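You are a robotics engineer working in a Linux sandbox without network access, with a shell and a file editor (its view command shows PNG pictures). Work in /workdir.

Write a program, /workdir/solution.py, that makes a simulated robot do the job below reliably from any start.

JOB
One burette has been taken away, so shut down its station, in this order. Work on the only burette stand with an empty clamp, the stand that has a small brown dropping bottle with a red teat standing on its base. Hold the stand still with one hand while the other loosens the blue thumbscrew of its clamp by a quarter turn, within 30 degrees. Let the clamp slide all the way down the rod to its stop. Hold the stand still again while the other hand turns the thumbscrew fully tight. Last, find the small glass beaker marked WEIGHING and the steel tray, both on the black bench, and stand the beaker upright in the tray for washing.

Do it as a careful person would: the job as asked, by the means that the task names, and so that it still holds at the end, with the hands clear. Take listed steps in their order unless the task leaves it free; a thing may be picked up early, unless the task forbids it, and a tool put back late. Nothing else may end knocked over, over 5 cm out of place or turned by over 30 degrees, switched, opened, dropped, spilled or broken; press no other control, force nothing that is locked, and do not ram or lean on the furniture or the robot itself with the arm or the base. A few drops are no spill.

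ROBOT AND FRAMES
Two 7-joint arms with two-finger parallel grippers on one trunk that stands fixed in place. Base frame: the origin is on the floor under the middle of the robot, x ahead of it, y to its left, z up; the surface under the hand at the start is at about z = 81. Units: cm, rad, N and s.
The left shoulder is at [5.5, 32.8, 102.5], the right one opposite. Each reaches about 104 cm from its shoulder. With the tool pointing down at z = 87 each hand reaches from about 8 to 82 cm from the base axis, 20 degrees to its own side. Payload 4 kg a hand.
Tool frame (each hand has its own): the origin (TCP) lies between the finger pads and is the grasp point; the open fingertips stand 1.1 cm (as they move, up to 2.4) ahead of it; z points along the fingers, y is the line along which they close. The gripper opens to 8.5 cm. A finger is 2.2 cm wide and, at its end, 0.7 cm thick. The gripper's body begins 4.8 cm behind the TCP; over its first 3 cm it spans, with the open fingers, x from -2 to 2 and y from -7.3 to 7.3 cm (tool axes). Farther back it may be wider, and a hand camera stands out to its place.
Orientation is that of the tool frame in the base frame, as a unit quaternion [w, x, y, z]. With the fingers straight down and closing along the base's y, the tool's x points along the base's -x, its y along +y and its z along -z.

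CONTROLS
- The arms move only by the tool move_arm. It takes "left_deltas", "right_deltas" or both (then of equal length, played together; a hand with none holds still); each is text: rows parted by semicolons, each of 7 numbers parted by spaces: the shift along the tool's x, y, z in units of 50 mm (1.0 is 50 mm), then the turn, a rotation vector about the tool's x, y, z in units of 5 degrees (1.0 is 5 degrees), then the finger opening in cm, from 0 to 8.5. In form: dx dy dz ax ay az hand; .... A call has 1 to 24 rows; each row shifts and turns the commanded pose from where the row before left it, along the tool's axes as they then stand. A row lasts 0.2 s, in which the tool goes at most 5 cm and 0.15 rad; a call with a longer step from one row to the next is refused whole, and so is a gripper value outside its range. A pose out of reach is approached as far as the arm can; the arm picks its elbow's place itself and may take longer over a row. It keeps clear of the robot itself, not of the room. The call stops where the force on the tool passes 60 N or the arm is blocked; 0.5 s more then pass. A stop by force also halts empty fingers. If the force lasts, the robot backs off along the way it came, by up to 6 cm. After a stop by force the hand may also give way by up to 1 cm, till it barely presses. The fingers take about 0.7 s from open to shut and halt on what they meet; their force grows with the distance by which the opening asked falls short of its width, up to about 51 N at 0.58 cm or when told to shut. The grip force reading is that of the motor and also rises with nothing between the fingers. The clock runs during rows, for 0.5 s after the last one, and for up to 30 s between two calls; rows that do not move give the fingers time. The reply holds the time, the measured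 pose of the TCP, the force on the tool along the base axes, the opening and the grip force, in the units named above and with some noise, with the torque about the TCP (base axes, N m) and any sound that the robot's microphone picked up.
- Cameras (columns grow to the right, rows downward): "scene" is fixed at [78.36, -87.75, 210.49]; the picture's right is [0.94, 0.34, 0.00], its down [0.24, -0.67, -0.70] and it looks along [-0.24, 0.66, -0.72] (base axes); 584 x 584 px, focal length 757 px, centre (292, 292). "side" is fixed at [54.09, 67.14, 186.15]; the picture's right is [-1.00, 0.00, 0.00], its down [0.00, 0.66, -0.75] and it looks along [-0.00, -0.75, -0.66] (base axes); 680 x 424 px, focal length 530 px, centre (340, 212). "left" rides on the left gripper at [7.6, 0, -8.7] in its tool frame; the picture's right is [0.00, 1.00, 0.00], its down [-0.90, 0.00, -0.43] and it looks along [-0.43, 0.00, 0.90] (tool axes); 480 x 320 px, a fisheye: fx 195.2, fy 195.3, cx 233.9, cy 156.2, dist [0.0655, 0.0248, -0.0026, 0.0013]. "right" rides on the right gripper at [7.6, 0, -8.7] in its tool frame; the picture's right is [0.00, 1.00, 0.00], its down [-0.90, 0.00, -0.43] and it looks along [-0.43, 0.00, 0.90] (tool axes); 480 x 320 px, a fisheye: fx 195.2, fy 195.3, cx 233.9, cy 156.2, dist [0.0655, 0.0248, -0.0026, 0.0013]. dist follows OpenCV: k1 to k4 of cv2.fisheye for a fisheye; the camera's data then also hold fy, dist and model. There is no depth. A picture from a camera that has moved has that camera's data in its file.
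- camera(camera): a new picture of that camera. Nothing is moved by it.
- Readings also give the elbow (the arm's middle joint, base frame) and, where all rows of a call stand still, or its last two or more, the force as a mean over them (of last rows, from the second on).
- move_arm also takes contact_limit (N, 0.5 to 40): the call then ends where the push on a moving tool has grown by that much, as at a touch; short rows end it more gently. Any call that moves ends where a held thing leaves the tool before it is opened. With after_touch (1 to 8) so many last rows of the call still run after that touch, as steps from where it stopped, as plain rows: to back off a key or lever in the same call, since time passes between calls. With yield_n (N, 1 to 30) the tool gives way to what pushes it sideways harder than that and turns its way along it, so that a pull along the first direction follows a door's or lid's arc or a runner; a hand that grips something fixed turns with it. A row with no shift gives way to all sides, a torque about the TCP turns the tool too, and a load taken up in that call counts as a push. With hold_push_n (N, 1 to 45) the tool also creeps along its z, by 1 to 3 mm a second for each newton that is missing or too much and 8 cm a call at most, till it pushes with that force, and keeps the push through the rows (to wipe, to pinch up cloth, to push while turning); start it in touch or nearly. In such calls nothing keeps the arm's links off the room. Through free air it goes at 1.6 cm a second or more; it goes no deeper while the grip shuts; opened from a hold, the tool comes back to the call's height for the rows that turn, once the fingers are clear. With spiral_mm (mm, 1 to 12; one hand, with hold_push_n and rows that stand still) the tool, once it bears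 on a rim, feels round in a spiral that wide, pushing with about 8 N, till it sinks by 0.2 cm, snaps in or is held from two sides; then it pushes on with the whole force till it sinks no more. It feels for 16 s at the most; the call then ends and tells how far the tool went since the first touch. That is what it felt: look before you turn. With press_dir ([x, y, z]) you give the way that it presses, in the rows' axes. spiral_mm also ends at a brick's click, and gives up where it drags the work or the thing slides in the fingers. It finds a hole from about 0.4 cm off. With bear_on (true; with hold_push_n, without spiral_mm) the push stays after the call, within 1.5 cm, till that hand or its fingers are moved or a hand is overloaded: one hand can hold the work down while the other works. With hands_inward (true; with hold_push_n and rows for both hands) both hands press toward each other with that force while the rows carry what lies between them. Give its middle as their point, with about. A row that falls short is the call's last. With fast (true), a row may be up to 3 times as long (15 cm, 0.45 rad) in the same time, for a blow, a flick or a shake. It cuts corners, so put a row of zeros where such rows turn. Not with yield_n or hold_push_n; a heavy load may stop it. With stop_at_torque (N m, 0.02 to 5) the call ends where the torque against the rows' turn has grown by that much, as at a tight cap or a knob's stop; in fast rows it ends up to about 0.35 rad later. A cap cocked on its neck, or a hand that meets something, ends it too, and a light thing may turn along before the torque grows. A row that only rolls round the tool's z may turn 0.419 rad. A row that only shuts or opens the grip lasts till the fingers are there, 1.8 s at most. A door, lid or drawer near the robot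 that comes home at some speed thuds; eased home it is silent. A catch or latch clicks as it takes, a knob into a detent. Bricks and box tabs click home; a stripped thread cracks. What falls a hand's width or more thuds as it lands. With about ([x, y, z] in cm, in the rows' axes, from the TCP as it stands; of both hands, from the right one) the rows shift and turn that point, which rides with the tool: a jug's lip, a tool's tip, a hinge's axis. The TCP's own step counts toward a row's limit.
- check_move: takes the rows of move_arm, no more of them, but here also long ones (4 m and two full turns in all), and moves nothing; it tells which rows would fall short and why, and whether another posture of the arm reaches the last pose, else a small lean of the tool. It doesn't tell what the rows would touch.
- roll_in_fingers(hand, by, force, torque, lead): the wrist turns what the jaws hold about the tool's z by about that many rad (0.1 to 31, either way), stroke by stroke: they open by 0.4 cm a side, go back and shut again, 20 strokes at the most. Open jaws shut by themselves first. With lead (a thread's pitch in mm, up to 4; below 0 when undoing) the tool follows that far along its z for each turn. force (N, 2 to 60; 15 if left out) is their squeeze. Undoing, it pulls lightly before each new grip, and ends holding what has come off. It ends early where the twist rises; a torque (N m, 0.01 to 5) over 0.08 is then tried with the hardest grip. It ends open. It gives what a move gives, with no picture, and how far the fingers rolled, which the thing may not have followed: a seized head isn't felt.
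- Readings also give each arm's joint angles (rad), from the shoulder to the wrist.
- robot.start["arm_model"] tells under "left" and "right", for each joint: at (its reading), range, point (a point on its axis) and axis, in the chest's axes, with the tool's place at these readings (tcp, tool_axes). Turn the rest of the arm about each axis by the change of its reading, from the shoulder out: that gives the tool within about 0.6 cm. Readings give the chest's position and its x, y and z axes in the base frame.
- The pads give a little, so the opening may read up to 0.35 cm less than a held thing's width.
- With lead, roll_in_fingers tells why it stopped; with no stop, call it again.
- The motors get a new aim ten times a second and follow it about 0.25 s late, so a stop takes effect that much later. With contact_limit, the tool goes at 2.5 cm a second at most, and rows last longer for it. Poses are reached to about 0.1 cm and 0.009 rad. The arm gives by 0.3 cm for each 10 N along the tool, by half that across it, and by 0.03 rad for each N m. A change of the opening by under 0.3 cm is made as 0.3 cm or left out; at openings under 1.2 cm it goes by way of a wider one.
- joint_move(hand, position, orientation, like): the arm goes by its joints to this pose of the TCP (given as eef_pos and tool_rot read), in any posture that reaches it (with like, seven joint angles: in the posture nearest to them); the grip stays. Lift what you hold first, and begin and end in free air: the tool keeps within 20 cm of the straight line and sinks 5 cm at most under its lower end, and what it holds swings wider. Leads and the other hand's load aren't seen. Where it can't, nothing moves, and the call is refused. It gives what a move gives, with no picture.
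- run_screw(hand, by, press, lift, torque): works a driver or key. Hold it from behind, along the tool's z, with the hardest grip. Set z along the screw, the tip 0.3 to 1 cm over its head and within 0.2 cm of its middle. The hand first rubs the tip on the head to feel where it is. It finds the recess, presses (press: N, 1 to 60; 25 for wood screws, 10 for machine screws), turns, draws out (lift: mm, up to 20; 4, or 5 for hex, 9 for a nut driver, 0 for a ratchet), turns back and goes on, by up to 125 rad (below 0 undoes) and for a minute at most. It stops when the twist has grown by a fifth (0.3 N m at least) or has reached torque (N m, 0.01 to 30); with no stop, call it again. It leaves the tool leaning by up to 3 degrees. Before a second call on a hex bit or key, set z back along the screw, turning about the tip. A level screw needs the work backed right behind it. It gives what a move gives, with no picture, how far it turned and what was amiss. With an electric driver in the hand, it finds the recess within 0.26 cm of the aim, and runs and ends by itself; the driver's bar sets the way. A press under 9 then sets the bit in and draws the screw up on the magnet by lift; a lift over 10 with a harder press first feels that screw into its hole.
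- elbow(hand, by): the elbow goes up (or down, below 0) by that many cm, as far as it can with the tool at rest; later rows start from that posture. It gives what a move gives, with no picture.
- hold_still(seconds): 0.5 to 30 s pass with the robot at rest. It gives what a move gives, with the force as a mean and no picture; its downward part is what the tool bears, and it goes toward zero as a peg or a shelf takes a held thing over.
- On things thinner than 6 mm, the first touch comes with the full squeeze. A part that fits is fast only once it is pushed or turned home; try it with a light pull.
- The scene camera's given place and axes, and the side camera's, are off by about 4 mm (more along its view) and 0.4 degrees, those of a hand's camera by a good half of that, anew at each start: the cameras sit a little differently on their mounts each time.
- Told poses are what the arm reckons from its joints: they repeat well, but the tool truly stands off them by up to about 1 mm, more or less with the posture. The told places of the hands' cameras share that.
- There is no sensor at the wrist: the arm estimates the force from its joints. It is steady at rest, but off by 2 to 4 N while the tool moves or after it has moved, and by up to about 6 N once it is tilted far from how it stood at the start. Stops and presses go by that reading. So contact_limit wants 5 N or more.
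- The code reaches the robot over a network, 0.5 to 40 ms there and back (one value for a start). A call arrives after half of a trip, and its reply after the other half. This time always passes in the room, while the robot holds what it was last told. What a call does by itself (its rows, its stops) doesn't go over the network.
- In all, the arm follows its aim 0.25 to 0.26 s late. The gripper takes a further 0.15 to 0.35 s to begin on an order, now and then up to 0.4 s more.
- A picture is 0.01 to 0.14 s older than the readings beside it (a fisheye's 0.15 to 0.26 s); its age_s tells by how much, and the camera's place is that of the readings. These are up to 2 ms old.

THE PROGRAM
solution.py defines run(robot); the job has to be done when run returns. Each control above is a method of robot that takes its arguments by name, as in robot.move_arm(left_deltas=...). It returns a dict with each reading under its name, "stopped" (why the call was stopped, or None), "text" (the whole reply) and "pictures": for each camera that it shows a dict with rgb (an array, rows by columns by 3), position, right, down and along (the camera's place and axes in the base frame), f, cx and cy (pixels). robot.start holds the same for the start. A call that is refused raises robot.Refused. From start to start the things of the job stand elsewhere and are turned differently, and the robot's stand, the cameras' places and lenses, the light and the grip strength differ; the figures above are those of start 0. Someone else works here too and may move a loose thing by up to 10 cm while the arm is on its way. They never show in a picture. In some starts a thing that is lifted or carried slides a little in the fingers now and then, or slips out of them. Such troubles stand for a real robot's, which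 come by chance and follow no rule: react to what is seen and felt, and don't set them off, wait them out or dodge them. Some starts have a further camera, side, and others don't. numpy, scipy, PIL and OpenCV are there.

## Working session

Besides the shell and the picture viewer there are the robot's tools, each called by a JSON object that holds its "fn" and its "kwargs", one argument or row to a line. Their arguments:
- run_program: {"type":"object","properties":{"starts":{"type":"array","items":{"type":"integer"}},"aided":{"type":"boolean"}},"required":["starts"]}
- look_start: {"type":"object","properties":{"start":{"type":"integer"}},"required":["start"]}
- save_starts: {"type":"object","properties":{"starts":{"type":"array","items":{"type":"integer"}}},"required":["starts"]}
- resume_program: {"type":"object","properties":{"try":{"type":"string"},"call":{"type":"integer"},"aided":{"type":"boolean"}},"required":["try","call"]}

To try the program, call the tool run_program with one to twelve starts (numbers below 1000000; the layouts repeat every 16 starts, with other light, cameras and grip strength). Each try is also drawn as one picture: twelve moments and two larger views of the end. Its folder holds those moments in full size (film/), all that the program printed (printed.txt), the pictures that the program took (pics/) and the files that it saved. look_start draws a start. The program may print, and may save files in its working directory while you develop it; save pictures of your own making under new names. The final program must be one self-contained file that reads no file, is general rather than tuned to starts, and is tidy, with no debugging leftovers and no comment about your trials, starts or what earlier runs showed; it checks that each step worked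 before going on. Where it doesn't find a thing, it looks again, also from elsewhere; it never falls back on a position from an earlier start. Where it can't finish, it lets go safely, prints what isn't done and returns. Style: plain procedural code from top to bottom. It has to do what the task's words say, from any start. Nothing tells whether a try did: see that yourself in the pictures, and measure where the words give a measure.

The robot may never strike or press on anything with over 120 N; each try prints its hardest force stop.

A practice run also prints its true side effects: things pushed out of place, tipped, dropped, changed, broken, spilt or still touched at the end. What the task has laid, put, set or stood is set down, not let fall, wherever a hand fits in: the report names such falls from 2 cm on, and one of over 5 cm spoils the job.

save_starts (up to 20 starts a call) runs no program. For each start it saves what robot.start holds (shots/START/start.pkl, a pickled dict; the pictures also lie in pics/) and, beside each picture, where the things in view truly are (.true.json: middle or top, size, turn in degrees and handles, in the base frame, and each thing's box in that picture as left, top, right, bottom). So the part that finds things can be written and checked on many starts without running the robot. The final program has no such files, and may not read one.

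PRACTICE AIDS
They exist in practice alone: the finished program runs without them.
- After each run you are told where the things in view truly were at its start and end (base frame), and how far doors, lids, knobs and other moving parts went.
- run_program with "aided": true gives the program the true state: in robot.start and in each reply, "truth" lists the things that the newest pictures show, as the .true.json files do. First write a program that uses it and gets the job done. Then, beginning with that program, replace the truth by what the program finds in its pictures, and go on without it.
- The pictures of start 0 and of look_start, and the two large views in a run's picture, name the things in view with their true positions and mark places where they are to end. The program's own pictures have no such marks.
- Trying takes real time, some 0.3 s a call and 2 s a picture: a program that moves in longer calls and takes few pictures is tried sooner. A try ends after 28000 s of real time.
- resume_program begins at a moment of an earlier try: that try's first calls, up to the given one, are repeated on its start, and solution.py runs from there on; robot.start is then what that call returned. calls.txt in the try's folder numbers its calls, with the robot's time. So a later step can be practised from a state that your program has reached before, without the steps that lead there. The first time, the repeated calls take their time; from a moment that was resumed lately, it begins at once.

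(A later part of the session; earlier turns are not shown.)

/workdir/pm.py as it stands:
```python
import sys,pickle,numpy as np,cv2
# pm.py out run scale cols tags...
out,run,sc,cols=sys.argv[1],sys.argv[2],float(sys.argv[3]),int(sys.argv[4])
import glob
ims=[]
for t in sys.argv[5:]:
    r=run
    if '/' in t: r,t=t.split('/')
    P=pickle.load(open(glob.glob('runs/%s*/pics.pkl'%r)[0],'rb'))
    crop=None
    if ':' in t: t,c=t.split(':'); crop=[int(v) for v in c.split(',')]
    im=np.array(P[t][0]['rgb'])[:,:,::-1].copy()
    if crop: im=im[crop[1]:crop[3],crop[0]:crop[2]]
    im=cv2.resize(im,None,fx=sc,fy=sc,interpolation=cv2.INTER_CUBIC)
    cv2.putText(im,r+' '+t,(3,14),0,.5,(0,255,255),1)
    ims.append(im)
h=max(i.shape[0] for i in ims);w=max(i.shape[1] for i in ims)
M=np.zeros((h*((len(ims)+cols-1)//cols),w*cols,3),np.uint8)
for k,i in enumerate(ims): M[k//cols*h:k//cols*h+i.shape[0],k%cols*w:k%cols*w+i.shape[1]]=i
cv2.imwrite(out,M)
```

{"fn": "run_program", "kwargs": {
  "starts": [17,18,19,20,28,29],
  "aided": true
}}

```text
start 17: the program ran to its end; ended at 113 s after 86 calls; force stops 0; side effects: none; picture: runs/008_start17/film.png
truly, at the start (base frame, cm): burette stand middle [73.2, 15.6, 111.9], turned -90.0 degrees; third stand thumbscrew middle [68.0, 17.6, 134.4], turned to 0.0 degrees (shut 0.0, open 180.0); third stand burette clamp middle [71.5, 16.8, 134.4], slid to -0.0 (shut 0.0, open 43.0); weighing beaker middle [51.7, 14.8, 84.0], turned -177.0 degrees; steel tray top [42.0, -10.0, 81.3], turned -90.0 degrees; small glass funnel middle [45.0, -35.0, 86.1], turned -90.0 degrees; steel tray middle [42.0, -10.0, 83.1], turned -90.0 degrees; upturned acid burette clamp lever middle [68.9, -25.0, 134.4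], turned to -0.5 degrees (shut 0.0, open 35.0); third stand free clamp lever middle [69.0, 23.1, 134.4], turned to -12.0 degrees (shut 0.0, open 35.0); acid burette stopcock middle [66.6, 61.2, 119.9], turned to 0.0 degrees (shut 0.0, open 90.0); alkali burette clamp lever middle [68.9, 44.2, 136.7], turned to -0.5 degrees (shut 0.0, open 35.0); fourth stand thumbscrew middle [68.0, -16.6, 134.1], turned to -0.0 degrees (shut 0.0, open 180.0); second stand thumbscrew middle [68.0, 51.3, 136.7], turned to 0.0 degrees (shut 0.0, open 180.0); beaker middle [80.3, -35.8, 116.7], turned -122.0 degrees; fourth stand burette clamp middle [71.5, -16.7, 134.1], slid to 0.0 (shut 0.0, open 42.0); dropping bottle middle [81.0, 38.6, 118.0], turned -128.0 degrees
truly, at the end (base frame, cm): burette stand middle [73.1, 15.6, 111.9], turned -90.0 degrees; third stand thumbscrew middle [67.9, 16.3, 91.4], turned to 0.0 degrees (shut 0.0, open 180.0); third stand burette clamp middle [71.5, 15.4, 91.4], slid to 43.0 (shut 0.0, open 43.0); weighing beaker middle [42.1, -10.0, 84.4], turned 139.0 degrees; steel tray top [42.0, -10.0, 81.3], turned -90.0 degrees; steel tray middle [42.0, -10.0, 83.1], turned -90.0 degrees; upturned acid burette clamp lever middle [68.9, -25.0, 134.4], turned to -0.5 degrees (shut 0.0, open 35.0); small glass funnel middle [45.0, -35.0, 86.1], turned -90.0 degrees; upturned acid burette middle [69.0, -28.7, 147.0], turned 91.0 degrees; upturned alkali burette clamp lever middle [68.9, 7.4, 91.4], turned to -12.0 degrees (shut 0.0, open 35.0); fourth stand thumbscrew middle [68.0, -16.6, 134.1], turned to -0.0 degrees (shut 0.0, open 180.0); burette stand middle [73.2, -14.7, 111.7], turned -90.0 degrees; beaker middle [80.3, -35.8, 116.7], turned -122.0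 degrees; fourth stand burette clamp middle [71.5, -16.7, 134.1], slid to 0.0 (shut 0.0, open 42.0); bottle cap middle [82.6, -29.9, 132.2], turned -136.0 degrees; reagent bottle middle [82.6, -29.9, 123.5], turned -136.0 degrees
truly, parts that move: third stand thumbscrew turns from 0 (shut) to 180 (open) degrees: 0 at the start, 0 to 90.3 on the way, 0 at the end; third stand burette clamp slides from 0 (shut) to 430 (open) mm: -0 at the start, -0 to 430 on the way, 430 at the end; upturned acid burette clamp lever turns from 0 (shut) to 35 (open) degrees: -0.5 at the start, -0.5 to -0.5 on the way, -0.5 at the end; third stand free clamp lever turns from 0 (shut) to 35 (open) degrees: -12 at the start, -12 to -12 on the way, -12 at the end; acid burette stopcock turns from 0 (shut) to 90 (open) degrees: 0 at the start, 0 to 0 on the way, 0 at the end; alkali burette clamp lever turns from 0 (shut) to 35 (open) degrees: -0.5 at the start, -0.5 to -0.5 on the way, -0.5 at the end; fourth stand thumbscrew turns from 0 (shut) to 180 (open) degrees: -0 at the start, -0 to -0 on the way, -0 at the end; second stand thumbscrew turns from 0 (shut) to 180 (open) degrees: 0 at the start, 0 to 0 on the way, 0 at the end
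SHORT mv left [ 42.  -10.   84.1] 0.59 0.002 stopped in row 10 (left hand): the force on the tool changed by as much as was asked; the commanded pose now lies on the row's line, as far along as t

start 18: the program ran to its end; ended at 111 s after 86 calls; force stops 0; side effects: none; picture: runs/008_start18/film.png
truly, at the start (base frame, cm): burette stand middle [73.2, 5.6, 111.9], turned -90.0 degrees; third stand thumbscrew middle [68.0, 7.6, 134.4], turned to 0.0 degrees (shut 0.0, open 180.0); third stand burette clamp middle [71.5, 6.8, 134.4], slid to -0.0 (shut 0.0, open 43.0); weighing beaker middle [32.2, 14.6, 84.0], turned -149.0 degrees; steel tray top [42.0, -20.0, 81.3], turned -90.0 degrees; alkali burette pinch bead middle [69.0, 32.6, 120.5], slid to -0.0 (shut 0.0, open 0.2); small glass funnel middle [45.0, -45.0, 86.1], turned -90.0 degrees; steel tray middle [42.0, -20.0, 83.1], turned -90.0 degrees; acid burette stopcock middle [66.6, 51.2, 119.9], turned to 0.0 degrees (shut 0.0, open 90.0); fourth stand thumbscrew middle [68.0, -26.6, 134.1], turned to -0.0 degrees (shut 0.0, open 180.0); upturned acid burette clamp lever middle [68.9, -35.0, 134.4], turned to -0.5 degrees (shut 0.0, open 35.0); alkali burette clamp lever middle [68.9, 34.2, 136.7], turned to -0.5 degrees (shut 0.0, open 35.0); second stand thumbscrew middle [68.0, 41.3, 136.7], turned to 0.0 degrees (shut 0.0, open 180.0); amber alkali burette clamp lever middle [68.9, -18.7, 133.9], turned to -0.5 degrees (shut 0.0, open 35.0); fourth stand burette clamp middle [71.5, -26.7, 134.1], slid to 0.0 (shut 0.0, open 42.0); acid burette clamp lever middle [68.9, 48.8, 136.6], turned to -0.6 degrees (shut 0.0, open 35.0)
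truly, at the end (base frame, cm): burette stand middle [73.2, 5.6, 111.9], turned -90.0 degrees; third stand thumbscrew middle [68.0, 6.2, 91.4], turned to 0.0 degrees (shut 0.0, open 180.0); third stand burette clamp middle [71.5, 5.4, 91.4], slid to 43.0 (shut 0.0, open 43.0); weighing beaker middle [42.0, -20.0, 84.4], turned 167.0 degrees; steel tray top [42.0, -20.0, 81.3], turned -90.0 degrees; steel tray middle [42.0, -20.0, 83.1], turned -90.0 degrees; upturned acid burette clamp lever middle [68.9, -35.0, 134.4], turned to -0.5 degrees (shut 0.0, open 35.0); fourth stand thumbscrew middle [68.0, -26.6, 134.1], turned to -0.0 degrees (shut 0.0, open 180.0); upturned acid burette middle [69.0, -38.7, 147.0], turned 91.0 degrees; fourth stand burette clamp middle [71.5, -26.7, 134.1], slid to 0.0 (shut 0.0, open 42.0); small glass funnel middle [45.0, -45.0, 86.1], turned -90.0 degrees; upturned alkali burette clamp lever middle [69.0, -2.7, 91.4], turned to -12.0 degrees (shut 0.0, open 35.0); amber alkali burette clamp lever middle [68.9, -18.7, 133.9], turned to -0.5 degrees (shut 0.0, open 35.0); beaker middle [80.3, -45.8, 116.7], turned -122.0 degrees; amber alkali burette middle [69.0, -17.9, 139.9], turned 89.0 degrees; burette stand middle [73.2, -24.7, 111.7], turned -90.0 degrees
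truly, parts that move: third stand thumbscrew turns from 0 (shut) to 180 (open) degrees: 0 at the start, 0 to 90 on the way, 0 at the end; third stand burette clamp slides from 0 (shut) to 430 (open) mm: -0 at the start, -0 to 430 on the way, 430 at the end; alkali burette pinch bead slides from 0 (shut) to 2 (open) mm: -0 at the start, -0 to -0 on the way, -0 at the end; acid burette stopcock turns from 0 (shut) to 90 (open) degrees: 0 at the start, 0 to 0 on the way, 0 at the end; fourth stand thumbscrew turns from 0 (shut) to 180 (open) degrees: -0 at the start, -0 to -0 on the way, -0 at the end; upturned acid burette clamp lever turns from 0 (shut) to 35 (open) degrees: -0.5 at the start, -0.5 to -0.5 on the way, -0.5 at the end; alkali burette clamp lever turns from 0 (shut) to 35 (open) degrees: -0.5 at the start, -0.5 to -0.5 on the way, -0.5 at the end; second stand thumbscrew turns from 0 (shut) to 180 (open) degrees: 0 at the start, 0 to 0 on the way, 0 at the end
SHORT mv left [ 42.  -20.   84.1] 0.59 0.001 stopped in row 10 (left hand): the force on the tool changed by as much as was asked; the commanded pose now lies on the row's line, as far along as t

start 19: the program ran to its end; ended at 123 s after 86 calls; force stops 0; side effects: none; picture: runs/008_start19/film.png
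truly, at the start (base frame, cm): burette stand middle [78.2, 15.6, 111.9], turned -90.0 degrees; third stand thumbscrew middle [73.0, 17.6, 134.4], turned to 0.0 degrees (shut 0.0, open 180.0); third stand burette clamp middle [76.5, 16.8, 134.4], slid to -0.0 (shut 0.0, open 43.0); weighing beaker middle [46.6, 22.0, 84.0], turned 76.0 degrees; steel tray top [47.0, -10.0, 81.3], turned -90.0 degrees; small glass funnel middle [50.0, -35.0, 86.1], turned -90.0 degrees; steel tray middle [47.0, -10.0, 83.1], turned -90.0 degrees; upturned acid burette clamp lever middle [73.9, -25.0, 134.4], turned to -0.5 degrees (shut 0.0, open 35.0); third stand free clamp lever middle [74.0, 23.1, 134.4], turned to -12.0 degrees (shut 0.0, open 35.0); acid burette stopcock middle [71.6, 61.2, 119.9], turned to 0.0 degrees (shut 0.0, open 90.0); fourth stand thumbscrew middle [73.0, -16.6, 134.1], turned to -0.0 degrees (shut 0.0, open 180.0); alkali burette clamp lever middle [73.9, 44.2, 136.7], turned to -0.5 degrees (shut 0.0, open 35.0)
truly, at the end (base frame, cm): burette stand middle [78.2, 15.6, 111.9], turned -90.0 degrees; third stand thumbscrew middle [73.0, 16.2, 91.4], turned to 0.0 degrees (shut 0.0, open 180.0); third stand burette clamp middle [76.5, 15.4, 91.4], slid to 42.95 (shut 0.0, open 43.0); weighing beaker middle [46.9, -10.0, 84.4], turned 22.0 degrees; steel tray top [47.0, -10.0, 81.3], turned -90.0 degrees; steel tray middle [47.0, -10.0, 83.1], turned -90.0 degrees; small glass funnel middle [50.0, -35.0, 86.1], turned -90.0 degrees; upturned alkali burette clamp lever middle [73.9, 7.3, 91.5], turned to -12.0 degrees (shut 0.0, open 35.0); upturned acid burette clamp lever middle [73.9, -25.0, 134.4], turned to -0.5 degrees (shut 0.0, open 35.0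); upturned acid burette middle [74.0, -28.7, 147.0], turned 91.0 degrees; burette stand middle [78.2, -14.7, 111.7], turned -90.0 degrees; fourth stand thumbscrew middle [73.0, -16.6, 134.1], turned to -0.0 degrees (shut 0.0, open 180.0); beaker middle [86.0, -8.3, 116.1], turned -142.0 degrees; amber alkali burette clamp lever middle [73.9, -8.7, 133.9], turned to -0.5 degrees (shut 0.0, open 35.0); fourth stand burette clamp middle [76.5, -16.7, 134.1], slid to 0.0 (shut 0.0, open 42.0); beaker middle [85.3, -35.8, 116.7], turned -122.0 degrees
truly, parts that move: third stand thumbscrew turns from 0 (shut) to 180 (open) degrees: 0 at the start, 0 to 90.1 on the way, 0 at the end; third stand burette clamp slides from 0 (shut) to 430 (open) mm: -0 at the start, -0 to 430 on the way, 429.5 at the end; upturned acid burette clamp lever turns from 0 (shut) to 35 (open) degrees: -0.5 at the start, -0.5 to -0.5 on the way, -0.5 at the end; third stand free clamp lever turns from 0 (shut) to 35 (open) degrees: -12 at the start, -12 to -12 on the way, -12 at the end; acid burette stopcock turns from 0 (shut) to 90 (open) degrees: 0 at the start, 0 to 0 on the way, 0 at the end; fourth stand thumbscrew turns from 0 (shut) to 180 (open) degrees: -0 at the start, -0 to -0 on the way, -0 at the end; alkali burette clamp lever turns from 0 (shut) to 35 (open) degrees: -0.5 at the start, -0.5 to -0.5 on the way, -0.5 at the end; upturned alkali burette clamp lever turns from 0 (shut) to 35 (open) degrees: -12 at the start, -12 to -12 on the way, -12 at the end
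SHORT mv left [ 64.   17.6 134.4] 0.37 0.007 None
SHORT mv right [ 46. -44. 128.] 0.38 0.012 None
SHORT mv left [ 47.  -10.   84.1] 1.19 0.004 stopped in row 7 (left hand): the force on the tool changed by as much as was asked; the commanded pose now lies on the row's line, as far along as th

start 20: the program ran to its end; ended at 118 s after 86 calls; force stops 0; side effects: none; picture: runs/008_start20/film.png
truly, at the start (base frame, cm): burette stand middle [73.2, 15.6, 111.9], turned -90.0 degrees; third stand thumbscrew middle [68.0, 17.6, 134.4], turned to 0.0 degrees (shut 0.0, open 180.0); third stand burette clamp middle [71.5, 16.8, 134.4], slid to -0.0 (shut 0.0, open 43.0); weighing beaker middle [35.4, 18.0, 84.0], turned 78.0 degrees; steel tray top [42.0, -10.0, 81.3], turned -90.0 degrees; small glass funnel middle [45.0, -35.0, 86.1], turned -90.0 degrees; steel tray middle [42.0, -10.0, 83.1], turned -90.0 degrees; upturned acid burette clamp lever middle [68.9, -25.0, 134.4], turned to -0.5 degrees (shut 0.0, open 35.0); third stand free clamp lever middle [69.0, 23.1, 134.4], turned to -12.0 degrees (shut 0.0, open 35.0); acid burette stopcock middle [66.6, 61.2, 119.9], turned to 0.0 degrees (shut 0.0, open 90.0); alkali burette clamp lever middle [68.9, 44.2, 136.7], turned to -0.5 degrees (shut 0.0, open 35.0); fourth stand thumbscrew middle [68.0, -16.6, 134.1], turned to -0.0 degrees (shut 0.0, open 180.0); second stand thumbscrew middle [68.0, 51.3, 136.7], turned to 0.0 degrees (shut 0.0, open 180.0); fourth stand burette clamp middle [71.5, -16.7, 134.1], slid to 0.0 (shut 0.0, open 42.0); dropping bottle middle [81.0, 38.6, 118.0], turned -128.0 degrees; upturned acid burette middle [69.0, -28.7, 147.0], turned 91.0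 degrees
truly, at the end (base frame, cm): burette stand middle [73.1, 15.6, 111.9], turned -90.0 degrees; third stand thumbscrew middle [67.9, 16.2, 91.4], turned to 0.1 degrees (shut 0.0, open 180.0); third stand burette clamp middle [71.4, 15.4, 91.4], slid to 43.0 (shut 0.0, open 43.0); weighing beaker middle [42.0, -10.1, 84.4], turned 33.0 degrees; steel tray top [42.0, -10.0, 81.3], turned -90.0 degrees; steel tray middle [42.0, -10.0, 83.1], turned -90.0 degrees; upturned acid burette clamp lever middle [68.9, -25.0, 134.4], turned to -0.5 degrees (shut 0.0, open 35.0); small glass funnel middle [45.0, -35.0, 86.1], turned -90.0 degrees; upturned acid burette middle [69.0, -28.7, 147.0], turned 91.0 degrees; upturned alkali burette clamp lever middle [68.9, 7.3, 91.4], turned to -12.0 degrees (shut 0.0, open 35.0); fourth stand thumbscrew middle [68.0, -16.6, 134.1], turned to -0.0 degrees (shut 0.0, open 180.0); burette stand middle [73.2, -14.7, 111.7], turned -90.0 degrees; beaker middle [80.3, -35.8, 116.7], turned -122.0 degrees; fourth stand burette clamp middle [71.5, -16.7, 134.1], slid to 0.0 (shut 0.0, open 42.0); bottle cap middle [82.6, -29.9, 132.2], turned -136.0 degrees; reagent bottle middle [82.6, -29.9, 123.5], turned -136.0 degrees
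truly, parts that move: third stand thumbscrew turns from 0 (shut) to 180 (open) degrees: 0 at the start, 0 to 90.1 on the way, 0.1 at the end; third stand burette clamp slides from 0 (shut) to 430 (open) mm: -0 at the start, -0 to 430 on the way, 430 at the end; upturned acid burette clamp lever turns from 0 (shut) to 35 (open) degrees: -0.5 at the start, -0.5 to -0.5 on the way, -0.5 at the end; third stand free clamp lever turns from 0 (shut) to 35 (open) degrees: -12 at the start, -12 to -12 on the way, -12 at the end; acid burette stopcock turns from 0 (shut) to 90 (open) degrees: 0 at the start, 0 to 0 on the way, 0 at the end; alkali burette clamp lever turns from 0 (shut) to 35 (open) degrees: -0.5 at the start, -0.5 to -0.5 on the way, -0.5 at the end; fourth stand thumbscrew turns from 0 (shut) to 180 (open) degrees: -0 at the start, -0 to -0 on the way, -0 at the end; second stand thumbscrew turns from 0 (shut) to 180 (open) degrees: 0 at the start, 0 to 0 on the way, 0 at the end
SHORT mv left [ 42.  -10.   84.1] 0.56 0.004 stopped in row 11 (left hand): the force on the tool changed by as much as was asked; the commanded pose now lies on the row's line, as far along as t

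start 28: the program ran to its end; ended at 113 s after 86 calls; force stops 0; side effects: none; picture: runs/008_start28/film.png
truly, at the start (base frame, cm): burette stand middle [68.2, 5.6, 111.9], turned -90.0 degrees; third stand thumbscrew middle [63.0, 7.6, 134.4], turned to 0.0 degrees (shut 0.0, open 180.0); third stand burette clamp middle [66.5, 6.8, 134.4], slid to -0.0 (shut 0.0, open 43.0); weighing beaker middle [54.5, 0.6, 84.0], turned 154.0 degrees; steel tray top [37.0, -20.0, 81.3], turned -90.0 degrees; acid burette stopcock middle [61.6, 51.2, 119.9], turned to 0.0 degrees (shut 0.0, open 90.0); small glass funnel middle [40.0, -45.0, 86.1], turned -90.0 degrees; steel tray middle [37.0, -20.0, 83.1], turned -90.0 degrees; fourth stand thumbscrew middle [63.0, -26.6, 134.1], turned to -0.0 degrees (shut 0.0, open 180.0); upturned acid burette clamp lever middle [63.9, -35.0, 134.4], turned to -0.5 degrees (shut 0.0, open 35.0); alkali burette clamp lever middle [63.9, 34.2, 136.7], turned to -0.5 degrees (shut 0.0, open 35.0); second stand thumbscrew middle [63.0, 41.3, 136.7], turned to 0.0 degrees (shut 0.0, open 180.0); fourth stand burette clamp middle [66.5, -26.7, 134.1], slid to 0.0 (shut 0.0, open 42.0); amber alkali burette clamp lever middle [63.9, -18.7, 133.9], turned to -0.5 degrees (shut 0.0, open 35.0); second stand burette clamp middle [66.5, 41.4, 136.7], slid to 0.0 (shut 0.0, open 45.0); acid burette clamp lever middle [63.9, 48.8, 136.6], turned to -0.6 degrees (shut 0.0, open 35.0)
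truly, at the end (base frame, cm): burette stand middle [68.2, 5.6, 111.9], turned -90.0 degrees; third stand thumbscrew middle [63.0, 6.2, 91.4], turned to 0.1 degrees (shut 0.0, open 180.0); third stand burette clamp middle [66.5, 5.4, 91.4], slid to 43.0 (shut 0.0, open 43.0); weighing beaker middle [37.0, -20.0, 84.4], turned 109.0 degrees; steel tray top [37.0, -20.0, 81.3], turned -90.0 degrees; steel tray middle [37.0, -20.0, 83.1], turned -90.0 degrees; upturned acid burette clamp lever middle [63.9, -35.0, 134.4], turned to -0.5 degrees (shut 0.0, open 35.0); upturned acid burette middle [64.0, -38.7, 147.0], turned 91.0 degrees; fourth stand thumbscrew middle [63.0, -26.6, 134.1], turned to -0.0 degrees (shut 0.0, open 180.0); fourth stand burette clamp middle [66.5, -26.7, 134.1], slid to 0.0 (shut 0.0, open 42.0); amber alkali burette clamp lever middle [63.9, -18.7, 133.9], turned to -0.5 degrees (shut 0.0, open 35.0); small glass funnel middle [40.0, -45.0, 86.1], turned -90.0 degrees; beaker middle [75.3, -45.8, 116.7], turned -122.0 degrees; bottle cap middle [77.6, -39.9, 132.2], turned -136.0 degrees; reagent bottle middle [77.6, -39.9, 123.5], turned -136.0 degrees; amber alkali burette middle [64.0, -17.9, 139.9], turned 89.0 degrees
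truly, parts that move: third stand thumbscrew turns from 0 (shut) to 180 (open) degrees: 0 at the start, 0 to 90.1 on the way, 0.1 at the end; third stand burette clamp slides from 0 (shut) to 430 (open) mm: -0 at the start, -0 to 430 on the way, 430 at the end; acid burette stopcock turns from 0 (shut) to 90 (open) degrees: 0 at the start, 0 to 0 on the way, 0 at the end; fourth stand thumbscrew turns from 0 (shut) to 180 (open) degrees: -0 at the start, -0 to -0 on the way, -0 at the end; upturned acid burette clamp lever turns from 0 (shut) to 35 (open) degrees: -0.5 at the start, -0.5 to -0.5 on the way, -0.5 at the end; alkali burette clamp lever turns from 0 (shut) to 35 (open) degrees: -0.5 at the start, -0.5 to -0.5 on the way, -0.5 at the end; second stand thumbscrew turns from 0 (shut) to 180 (open) degrees: 0 at the start, 0 to 0 on the way, 0 at the end; fourth stand burette clamp slides from 0 (shut) to 420 (open) mm: 0 at the start, 0 to 0 on the way, 0 at the end
SHORT mv left [ 37.  -20.   84.1] 0.59 0.004 stopped in row 11 (left hand): the force on the tool changed by as much as was asked; the commanded pose now lies on the row's line, as far along as t

start 29: the program ran to its end; ended at 115 s after 86 calls; force stops 0; side effects: none; picture: runs/008_start29/film.png
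truly, at the start (base frame, cm): burette stand middle [68.2, 10.6, 111.9], turned -90.0 degrees; third stand thumbscrew middle [63.0, 12.6, 134.4], turned to 0.0 degrees (shut 0.0, open 180.0); third stand burette clamp middle [66.5, 11.8, 134.4], slid to -0.0 (shut 0.0, open 43.0); weighing beaker middle [54.3, 20.5, 84.0], turned 16.0 degrees; steel tray top [37.0, -15.0, 81.3], turned -90.0 degrees; alkali burette pinch bead middle [64.0, 37.6, 120.5], slid to -0.0 (shut 0.0, open 0.2); small glass funnel middle [40.0, -40.0, 86.1], turned -90.0 degrees; acid burette stopcock middle [61.6, 56.2, 119.9], turned to 0.0 degrees (shut 0.0, open 90.0); upturned acid burette clamp lever middle [63.9, -30.0, 134.4], turned to -0.5 degrees (shut 0.0, open 35.0); fourth stand thumbscrew middle [63.0, -21.6, 134.1], turned to -0.0 degrees (shut 0.0, open 180.0); steel tray middle [37.0, -15.0, 83.1], turned -90.0 degrees; alkali burette clamp lever middle [63.9, 39.2, 136.7], turned to -0.5 degrees (shut 0.0, open 35.0); third stand free clamp lever middle [64.0, 18.1, 134.4], turned to -12.0 degrees (shut 0.0, open 35.0); fourth stand burette clamp middle [66.5, -21.7, 134.1], slid to 0.0 (shut 0.0, open 42.0); beaker middle [75.3, -40.8, 116.7], turned -122.0 degrees; dropping bottle middle [76.0, 33.6, 118.0], turned -128.0 degrees
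truly, at the end (base frame, cm): burette stand middle [68.2, 10.6, 111.9], turned -90.0 degrees; third stand thumbscrew middle [63.0, 11.2, 91.4], turned to 0.4 degrees (shut 0.0, open 180.0); third stand burette clamp middle [66.5, 10.4, 91.4], slid to 43.0 (shut 0.0, open 43.0); weighing beaker middle [37.0, -15.1, 84.4], turned -28.0 degrees; steel tray top [37.0, -15.0, 81.3], turned -90.0 degrees; steel tray middle [37.0, -15.0, 83.1], turned -90.0 degrees; upturned acid burette clamp lever middle [63.9, -30.0, 134.4], turned to -0.5 degrees (shut 0.0, open 35.0); upturned acid burette middle [64.0, -33.7, 147.0], turned 91.0 degrees; fourth stand thumbscrew middle [63.0, -21.6, 134.1], turned to -0.0 degrees (shut 0.0, open 180.0); fourth stand burette clamp middle [66.5, -21.7, 134.1], slid to 0.0 (shut 0.0, open 42.0); beaker middle [75.3, -40.8, 116.7], turned -122.0 degrees; small glass funnel middle [40.0, -40.0, 86.1], turned -90.0 degrees; bottle cap middle [77.6, -34.9, 132.2], turned -136.0 degrees; reagent bottle middle [77.6, -34.9, 123.5], turned -136.0 degrees; upturned alkali burette clamp lever middle [63.9, 2.3, 91.4], turned to -12.0 degrees (shut 0.0, open 35.0); amber alkali burette clamp lever middle [63.9, -13.7, 133.9], turned to -0.5 degrees (shut 0.0, open 35.0)
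truly, parts that move: third stand thumbscrew turns from 0 (shut) to 180 (open) degrees: 0 at the start, 0 to 89.8 on the way, 0.4 at the end; third stand burette clamp slides from 0 (shut) to 430 (open) mm: -0 at the start, -0 to 430 on the way, 430 at the end; alkali burette pinch bead slides from 0 (shut) to 2 (open) mm: -0 at the start, -0 to -0 on the way, -0 at the end; acid burette stopcock turns from 0 (shut) to 90 (open) degrees: 0 at the start, 0 to 0 on the way, 0 at the end; upturned acid burette clamp lever turns from 0 (shut) to 35 (open) degrees: -0.5 at the start, -0.5 to -0.5 on the way, -0.5 at the end; fourth stand thumbscrew turns from 0 (shut) to 180 (open) degrees: -0 at the start, -0 to -0 on the way, -0 at the end; alkali burette clamp lever turns from 0 (shut) to 35 (open) degrees: -0.5 at the start, -0.5 to -0.5 on the way, -0.5 at the end; third stand free clamp lever turns from 0 (shut) to 35 (open) degrees: -12 at the start, -12 to -12 on the way, -12 at the end
SHORT mv right [ 46. -44. 128.] 0.4 0.015 None
SHORT mv left [ 37.  -15.   84.1] 0.64 0.002 stopped in row 10 (left hand): the force on the tool changed by as much as was asked; the commanded pose now lies on the row's line, as far along as t
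```

```bash
cd /workdir; for s in 19; do grep -A14 "pic bk4" runs/008_start$s/log.txt | cut -c1-200; done; for s in 19 29; do grep -A9 "spin 70" runs/008_start$s/log.txt | cut -c1-330; done
```

```text
  pic bk4 [([78.2, 15.6, 111.9], 0), ([73.0, 16.2, 91.4], 0.0), ([46.6, 22.0, 84.0], 0), ([47.0, -10.0, 83.1], 0)]
mv err 0.14 0.004 left t=109.4 p=[46.64 21.87 84.3 ] z=[-0.002 -0.004 -1.   ] x=[ 1.    -0.    -0.002] F=[-0.4, 0.2, -0.4] M=[-0.02, -0.06, 0.04] w=8.50 g=0.1 q=[-0.49  1.1  -1.44  1.86 -2.   -1.33  1
grip left t=111.4 p=[46.64 21.89 84.33] z=[ 0.    -0.004 -1.   ] x=[1. 0. 0.] F=[-0.3, 0.0, -0.4] M=[-0.05, -0.06, 0.09] w=4.48 g=38.5 q=[-0.49  1.1  -1.44  1.86 -2.   -1.33  1.86] el=[38.28, 51.5, 12
  pic bk5 [([78.2, 15.6, 111.9], 0), ([73.0, 16.2, 91.4], 0.0), ([46.6, 21.9, 84.0], 1), ([47.0, -10.0, 83.1], 0)]
mv err 0.08 0.008 left t=114.0 p=[46.59 22.06 89.45] z=[ 0.002 -0.008 -1.   ] x=[1.    0.    0.002] F=[0.6, -0.8, -1.7] M=[0.1, 0.13, 0.02] w=4.38 g=38.5 q=[-0.52  1.02 -1.52  1.8  -2.1  -1.4   1.92] 
  pic bk6 [([78.2, 15.6, 111.9], 0), ([73.0, 16.2, 91.4], 0.0), ([46.6, 22.0, 88.5], 1), ([47.0, -10.0, 83.1], 0)]
mv err 0.25 0.004 left t=116.5 p=[47.13 -9.97 89.29] z=[-0.002  0.001 -1.   ] x=[ 0.71  -0.704 -0.002] F=[-0.4, 0.0, -0.2] M=[0.0, -0.06, 0.03] w=4.38 g=38.8 q=[ 0.34  1.19 -1.41  1.12 -1.98 -1.6   2.
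  pic bk7 [([78.2, 15.6, 111.9], 0), ([73.0, 16.2, 91.4], 0.0), ([47.1, -10.0, 88.4], 1), ([47.0, -10.0, 83.1], 0)]
mv err 0.06 0.005 left t=117.3 p=[ 47.03 -10.03  85.64] z=[-0.003  0.003 -1.   ] x=[ 0.705 -0.709 -0.004] F=[-0.1, 0.0, -0.6] M=[-0.05, 0.01, -0.02] w=4.38 g=38.4 q=[ 0.33  1.24 -1.39  1.16 -1.95 -1.5
mv err 1.19 0.004 left t=119.2 p=[46.98 -9.99 85.29] z=[ 0. -0. -1.] x=[ 0.71  -0.704  0.   ] F=[0.0, -0.4, 0.8] M=[0.01, -0.09, -0.03] w=4.38 g=38.8 q=[ 0.33  1.24 -1.38  1.18 -1.95 -1.53  2.46] el=[
  pic bk8 [([78.2, 15.6, 111.9], 0), ([73.0, 16.2, 91.4], 0.0), ([46.9, -10.0, 84.4], 1), ([47.0, -10.0, 83.1], 0)]
grip left t=120.4 p=[46.99 -9.99 85.29] z=[ 0. -0. -1.] x=[ 0.707 -0.707  0.   ] F=[-0.1, -0.5, 0.4] M=[0.02, -0.08, -0.11] w=7.03 g=0.1 q=[ 0.33  1.24 -1.38  1.18 -1.95 -1.53  2.47] el=[43.79, 21.3, 
mv err 0.05 0.000 left t=121.5 p=[ 46.97 -10.01  93.64] z=[ 0. -0. -1.] x=[ 0.707 -0.707  0.   ] F=[0.9, 0.1, -1.4] M=[0.04, 0.19, -0.01] w=7.03 g=0.0 q=[ 0.36  1.13 -1.42  1.05 -2.02 -1.66  2.53] el=
  pic bk9 [([78.2, 15.6, 111.9], 0), ([73.0, 16.2, 91.4], 0.0), ([46.9, -10.0, 84.4], 0), ([47.0, -10.0, 83.1], 0)]
mv err 0.14 0.002 left t=122.8 p=[ 46.88 -10.06 102.65] z=[-0.001 -0.002 -1.   ] x=[ 0.707 -0.707  0.001] F=[0.7, -0.3, -1.3] M=[0.1, 0.21, 0.01] w=8.50 g=0.0 q=[ 0.43  1.03 -1.44  0.83 -2.07 -1.84  2
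spin 70 left t=76.5 p=[72.02 15.85 91.62] z=[ 0.834  0.363 -0.416] x=[0.23  0.457 0.859] F=[-3.3, 1.8, -0.9] M=[0.02, -0.07, -0.09] w=1.33 g=39.8 q=[ 0.57  0.85 -0.07  1.7  -1.36 -0.96  0.33] el=[32.81, 16.4, 130.41] st=None
spin 45 left t=79.3 p=[72.   15.77 91.48] z=[ 0.841  0.486 -0.239] x=[0.211 0.113 0.971] F=[-3.2, 0.8, -2.3] M=[0.09, -0.73, -0.04] w=1.33 g=40.1 q=[ 0.69  0.98  0.03  1.61 -1.39 -1.16  0.56] el=[33.3, 10.99, 125.82] st=stopped in row 12 (left hand): the torque grew by the amount asked; the commanded pose is now the measured one
time: 79.3
left_eef_pos: [72.0, 15.77, 91.48]
left_tool_rot: [-0.162, 0.761, 0.201, 0.595]
left_contact_force: [-3.2, 0.8, -2.3]
left_moment: [0.09, -0.73, -0.04]
left_grip_width: 1.33
left_grasp_force: 40.1
left_joint angles: [0.693, 0.984, 0.026, 1.611, -1.391, -1.155, 0.557]
spin 70 left t=69.7 p=[62.14 10.81 91.73] z=[ 0.833  0.366 -0.416] x=[0.231 0.453 0.861] F=[-0.9, -2.2, -3.0] M=[0.02, -0.57, 0.42] w=1.32 g=50.5 q=[ 0.6   0.83 -0.35  1.83 -1.4  -1.27  0.26] el=[31.81, 16.0, 131.01] st=None
spin 45 left t=72.7 p=[62.12 10.71 91.62] z=[ 0.839  0.478 -0.26 ] x=[0.226 0.128 0.966] F=[-1.3, -2.3, -0.4] M=[-0.17, -0.23, 0.27] w=1.32 g=51.1 q=[ 0.71  0.96 -0.27  1.74 -1.44 -1.46  0.5 ] el=[32.3, 10.99, 126.91] st=stopped in row 11 (left hand): the torque grew by the amount asked; the commanded pose is now the measured on
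time: 72.7
left_eef_pos: [62.12, 10.71, 91.62]
left_tool_rot: [-0.156, 0.767, 0.203, 0.588]
left_contact_force: [-1.3, -2.3, -0.4]
left_moment: [-0.17, -0.23, 0.27]
left_grip_width: 1.32
left_grasp_force: 51.1
left_joint angles: [0.712, 0.956, -0.272, 1.74, -1.435, -1.456, 0.499]
```

```bash
cd /workdir; a=""; for s in 17 18 19 20 28 29; do for t in sv0 sv1 sv2; do a="$a 008_start$s/$t"; done; done; python3 pm.py v/a.png 007 1 3 $a; python3 -c "
import pickle
P=pickle.load(open('runs/008_start17/pics.pkl','rb'));print({k:v for k,v in P['sv0'][0].items() if k!='rgb'})
import glob
for f in sorted(glob.glob('runs/008*/pics.pkl')):
    P=pickle.load(open(f,'rb'))
    for t in ['sv0','sv2']: print({k:P[t][0][k] for k in ['f','fy','cx','cy','dist']})
"
```

```text
{'position': array([ 37.7 ,   9.96, 122.61]), 'right': array([-0.4176, -0.9086,  0.0038]), 'down': array([-0.7022,  0.3202, -0.6359]), 'along': array([ 0.5766, -0.2682, -0.7718]), 'f': 195.2, 'cx': 233.9, 'cy': 156.2, 'fy': 195.3, 'dist': array([ 0.0655,  0.0248, -0.0026,  0.0013]), 'model': 'fisheye', 'age_s': 0.185}
{'f': 195.2, 'fy': 195.3, 'cx': 233.9, 'cy': 156.2, 'dist': array([ 0.0655,  0.0248, -0.0026,  0.0013])}
{'f': 195.2, 'fy': 195.3, 'cx': 233.9, 'cy': 156.2, 'dist': array([ 0.0655,  0.0248, -0.0026,  0.0013])}
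{'f': 195.2, 'fy': 195.3, 'cx': 233.9, 'cy': 156.2, 'dist': array([ 0.0655,  0.0248, -0.0026,  0.0013])}
{'f': 195.2, 'fy': 195.3, 'cx': 233.9, 'cy': 156.2, 'dist': array([ 0.0655,  0.0248, -0.0026,  0.0013])}
{'f': 195.2, 'fy': 195.3, 'cx': 233.9, 'cy': 156.2, 'dist': array([ 0.0655,  0.0248, -0.0026,  0.0013])}
{'f': 195.2, 'fy': 195.3, 'cx': 233.9, 'cy': 156.2, 'dist': array([ 0.0655,  0.0248, -0.0026,  0.0013])}
{'f': 195.2, 'fy': 195.3, 'cx': 233.9, 'cy': 156.2, 'dist': array([ 0.0655,  0.0248, -0.0026,  0.0013])}
{'f': 195.2, 'fy': 195.3, 'cx': 233.9, 'cy': 156.2, 'dist': array([ 0.0655,  0.0248, -0.0026,  0.0013])}
{'f': 195.2, 'fy': 195.3, 'cx': 233.9, 'cy': 156.2, 'dist': array([ 0.0655,  0.0248, -0.0026,  0.0013])}
{'f': 195.2, 'fy': 195.3, 'cx': 233.9, 'cy': 156.2, 'dist': array([ 0.0655,  0.0248, -0.0026,  0.0013])}
{'f': 195.2, 'fy': 195.3, 'cx': 233.9, 'cy': 156.2, 'dist': array([ 0.0655,  0.0248, -0.0026,  0.0013])}
{'f': 195.2, 'fy': 195.3, 'cx': 233.9, 'cy': 156.2, 'dist': array([ 0.0655,  0.0248, -0.0026,  0.0013])}
```

View /workdir/v/a.png

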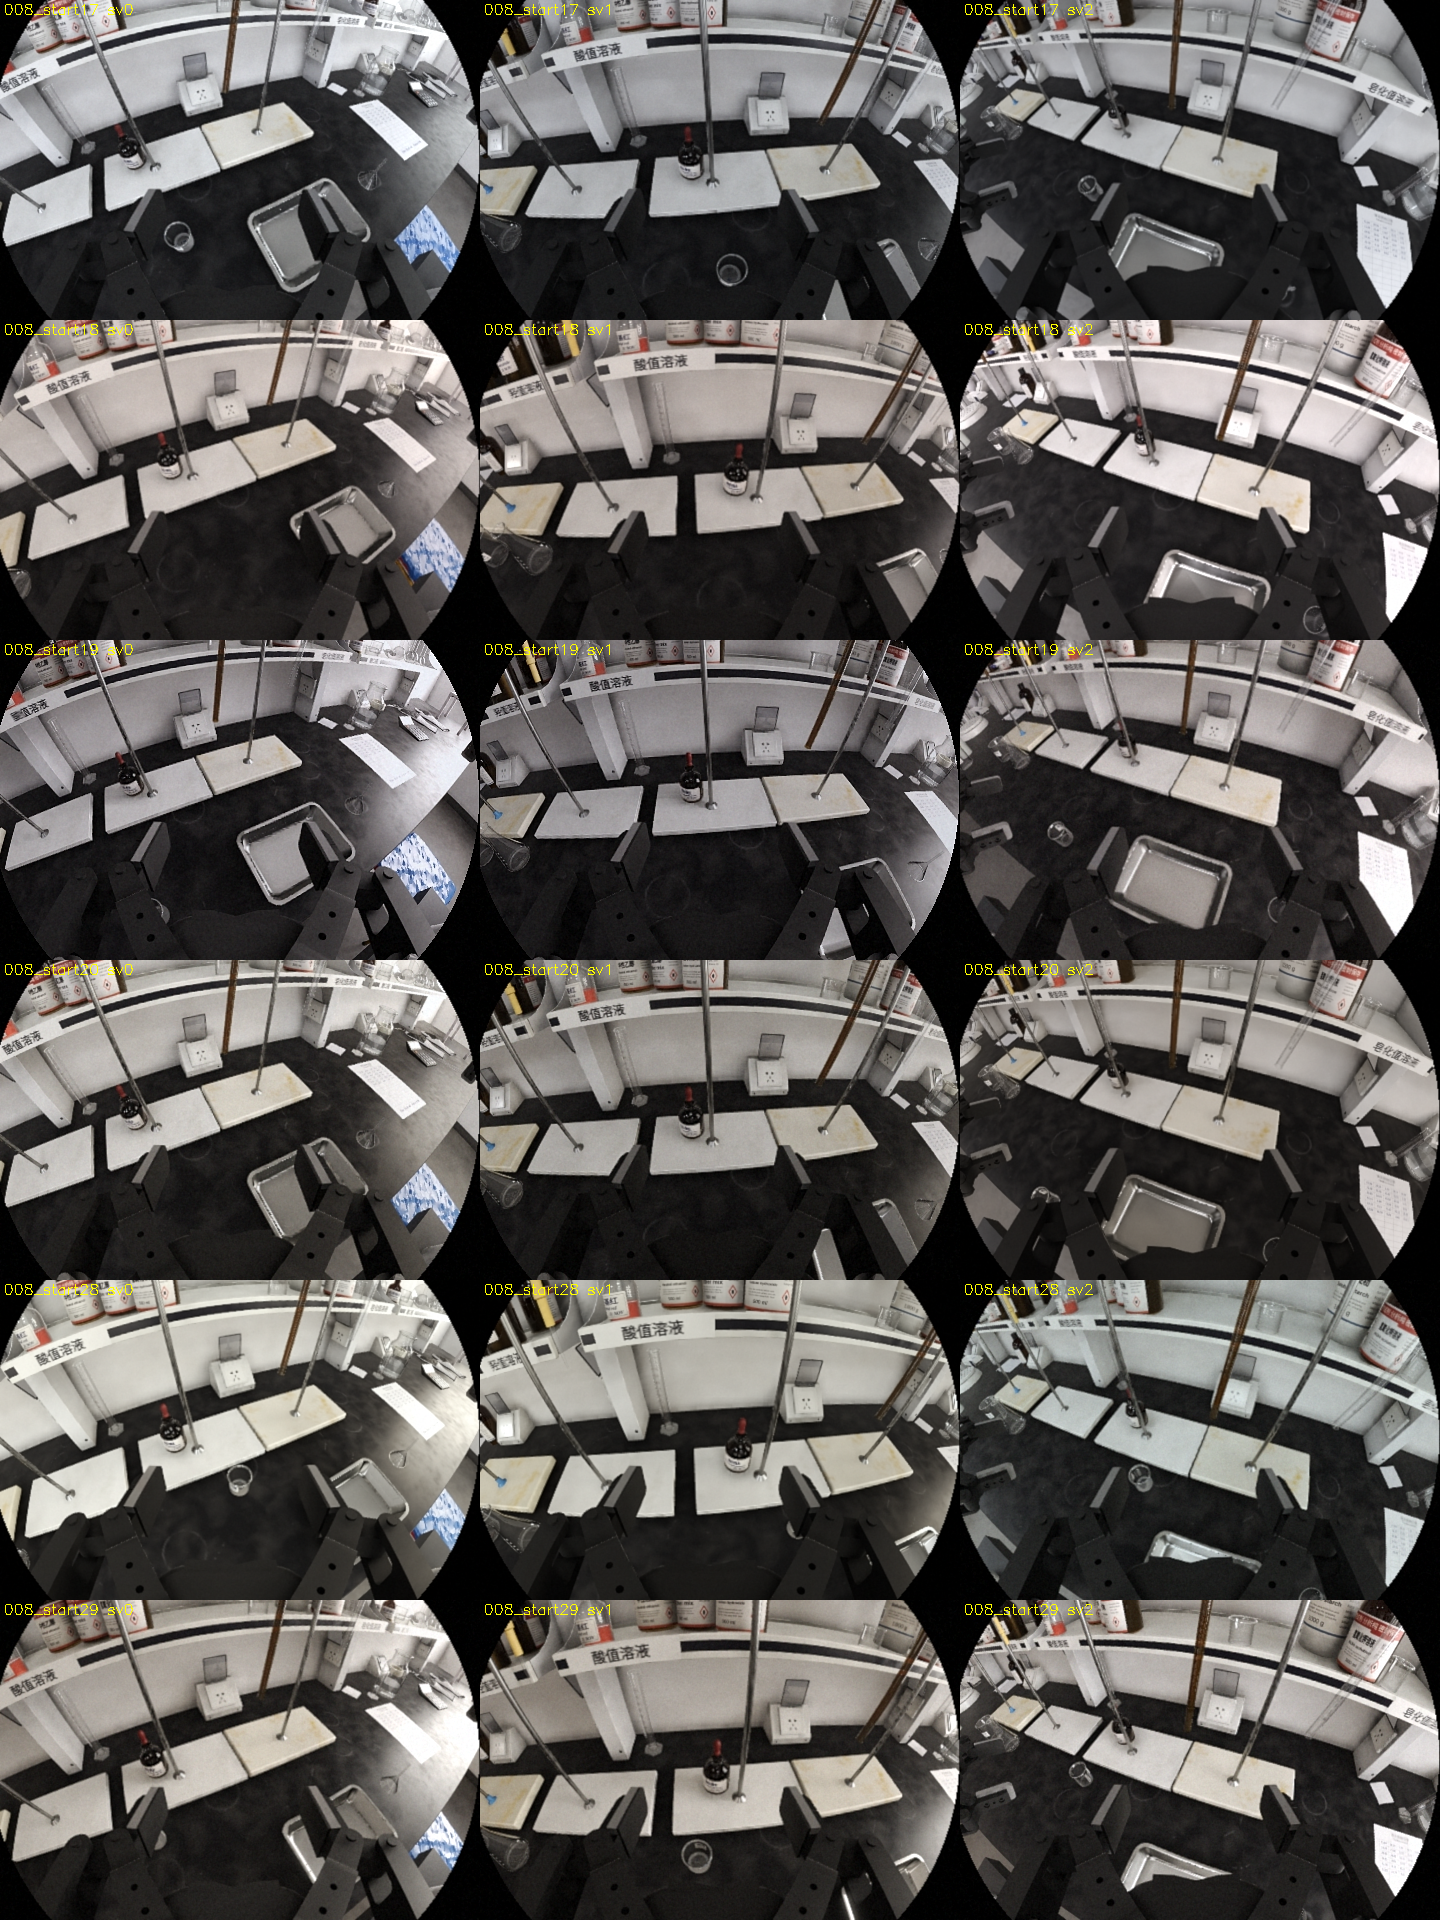

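```bash
cd /workdir; a=""; for s in 17 19 28; do for t in top2:160,80,320,220 top3:160,50,320,190 top4:160,100,320,240 bot1:160,90,320,230 bot2:160,80,320,220 bot3:160,100,320,240; do a="$a 008_start$s/$t"; done; done; python3 pm.py v/a.png 007 2 6 $a;  a=""; for s in 19 28; do for t in top0 top1 rod0 mid0 mid1 bot0; do a="$a 008_start$s/$t"; done; done; python3 pm.py v/b.png 007 1 3 $a
```

```text
(no output)
```

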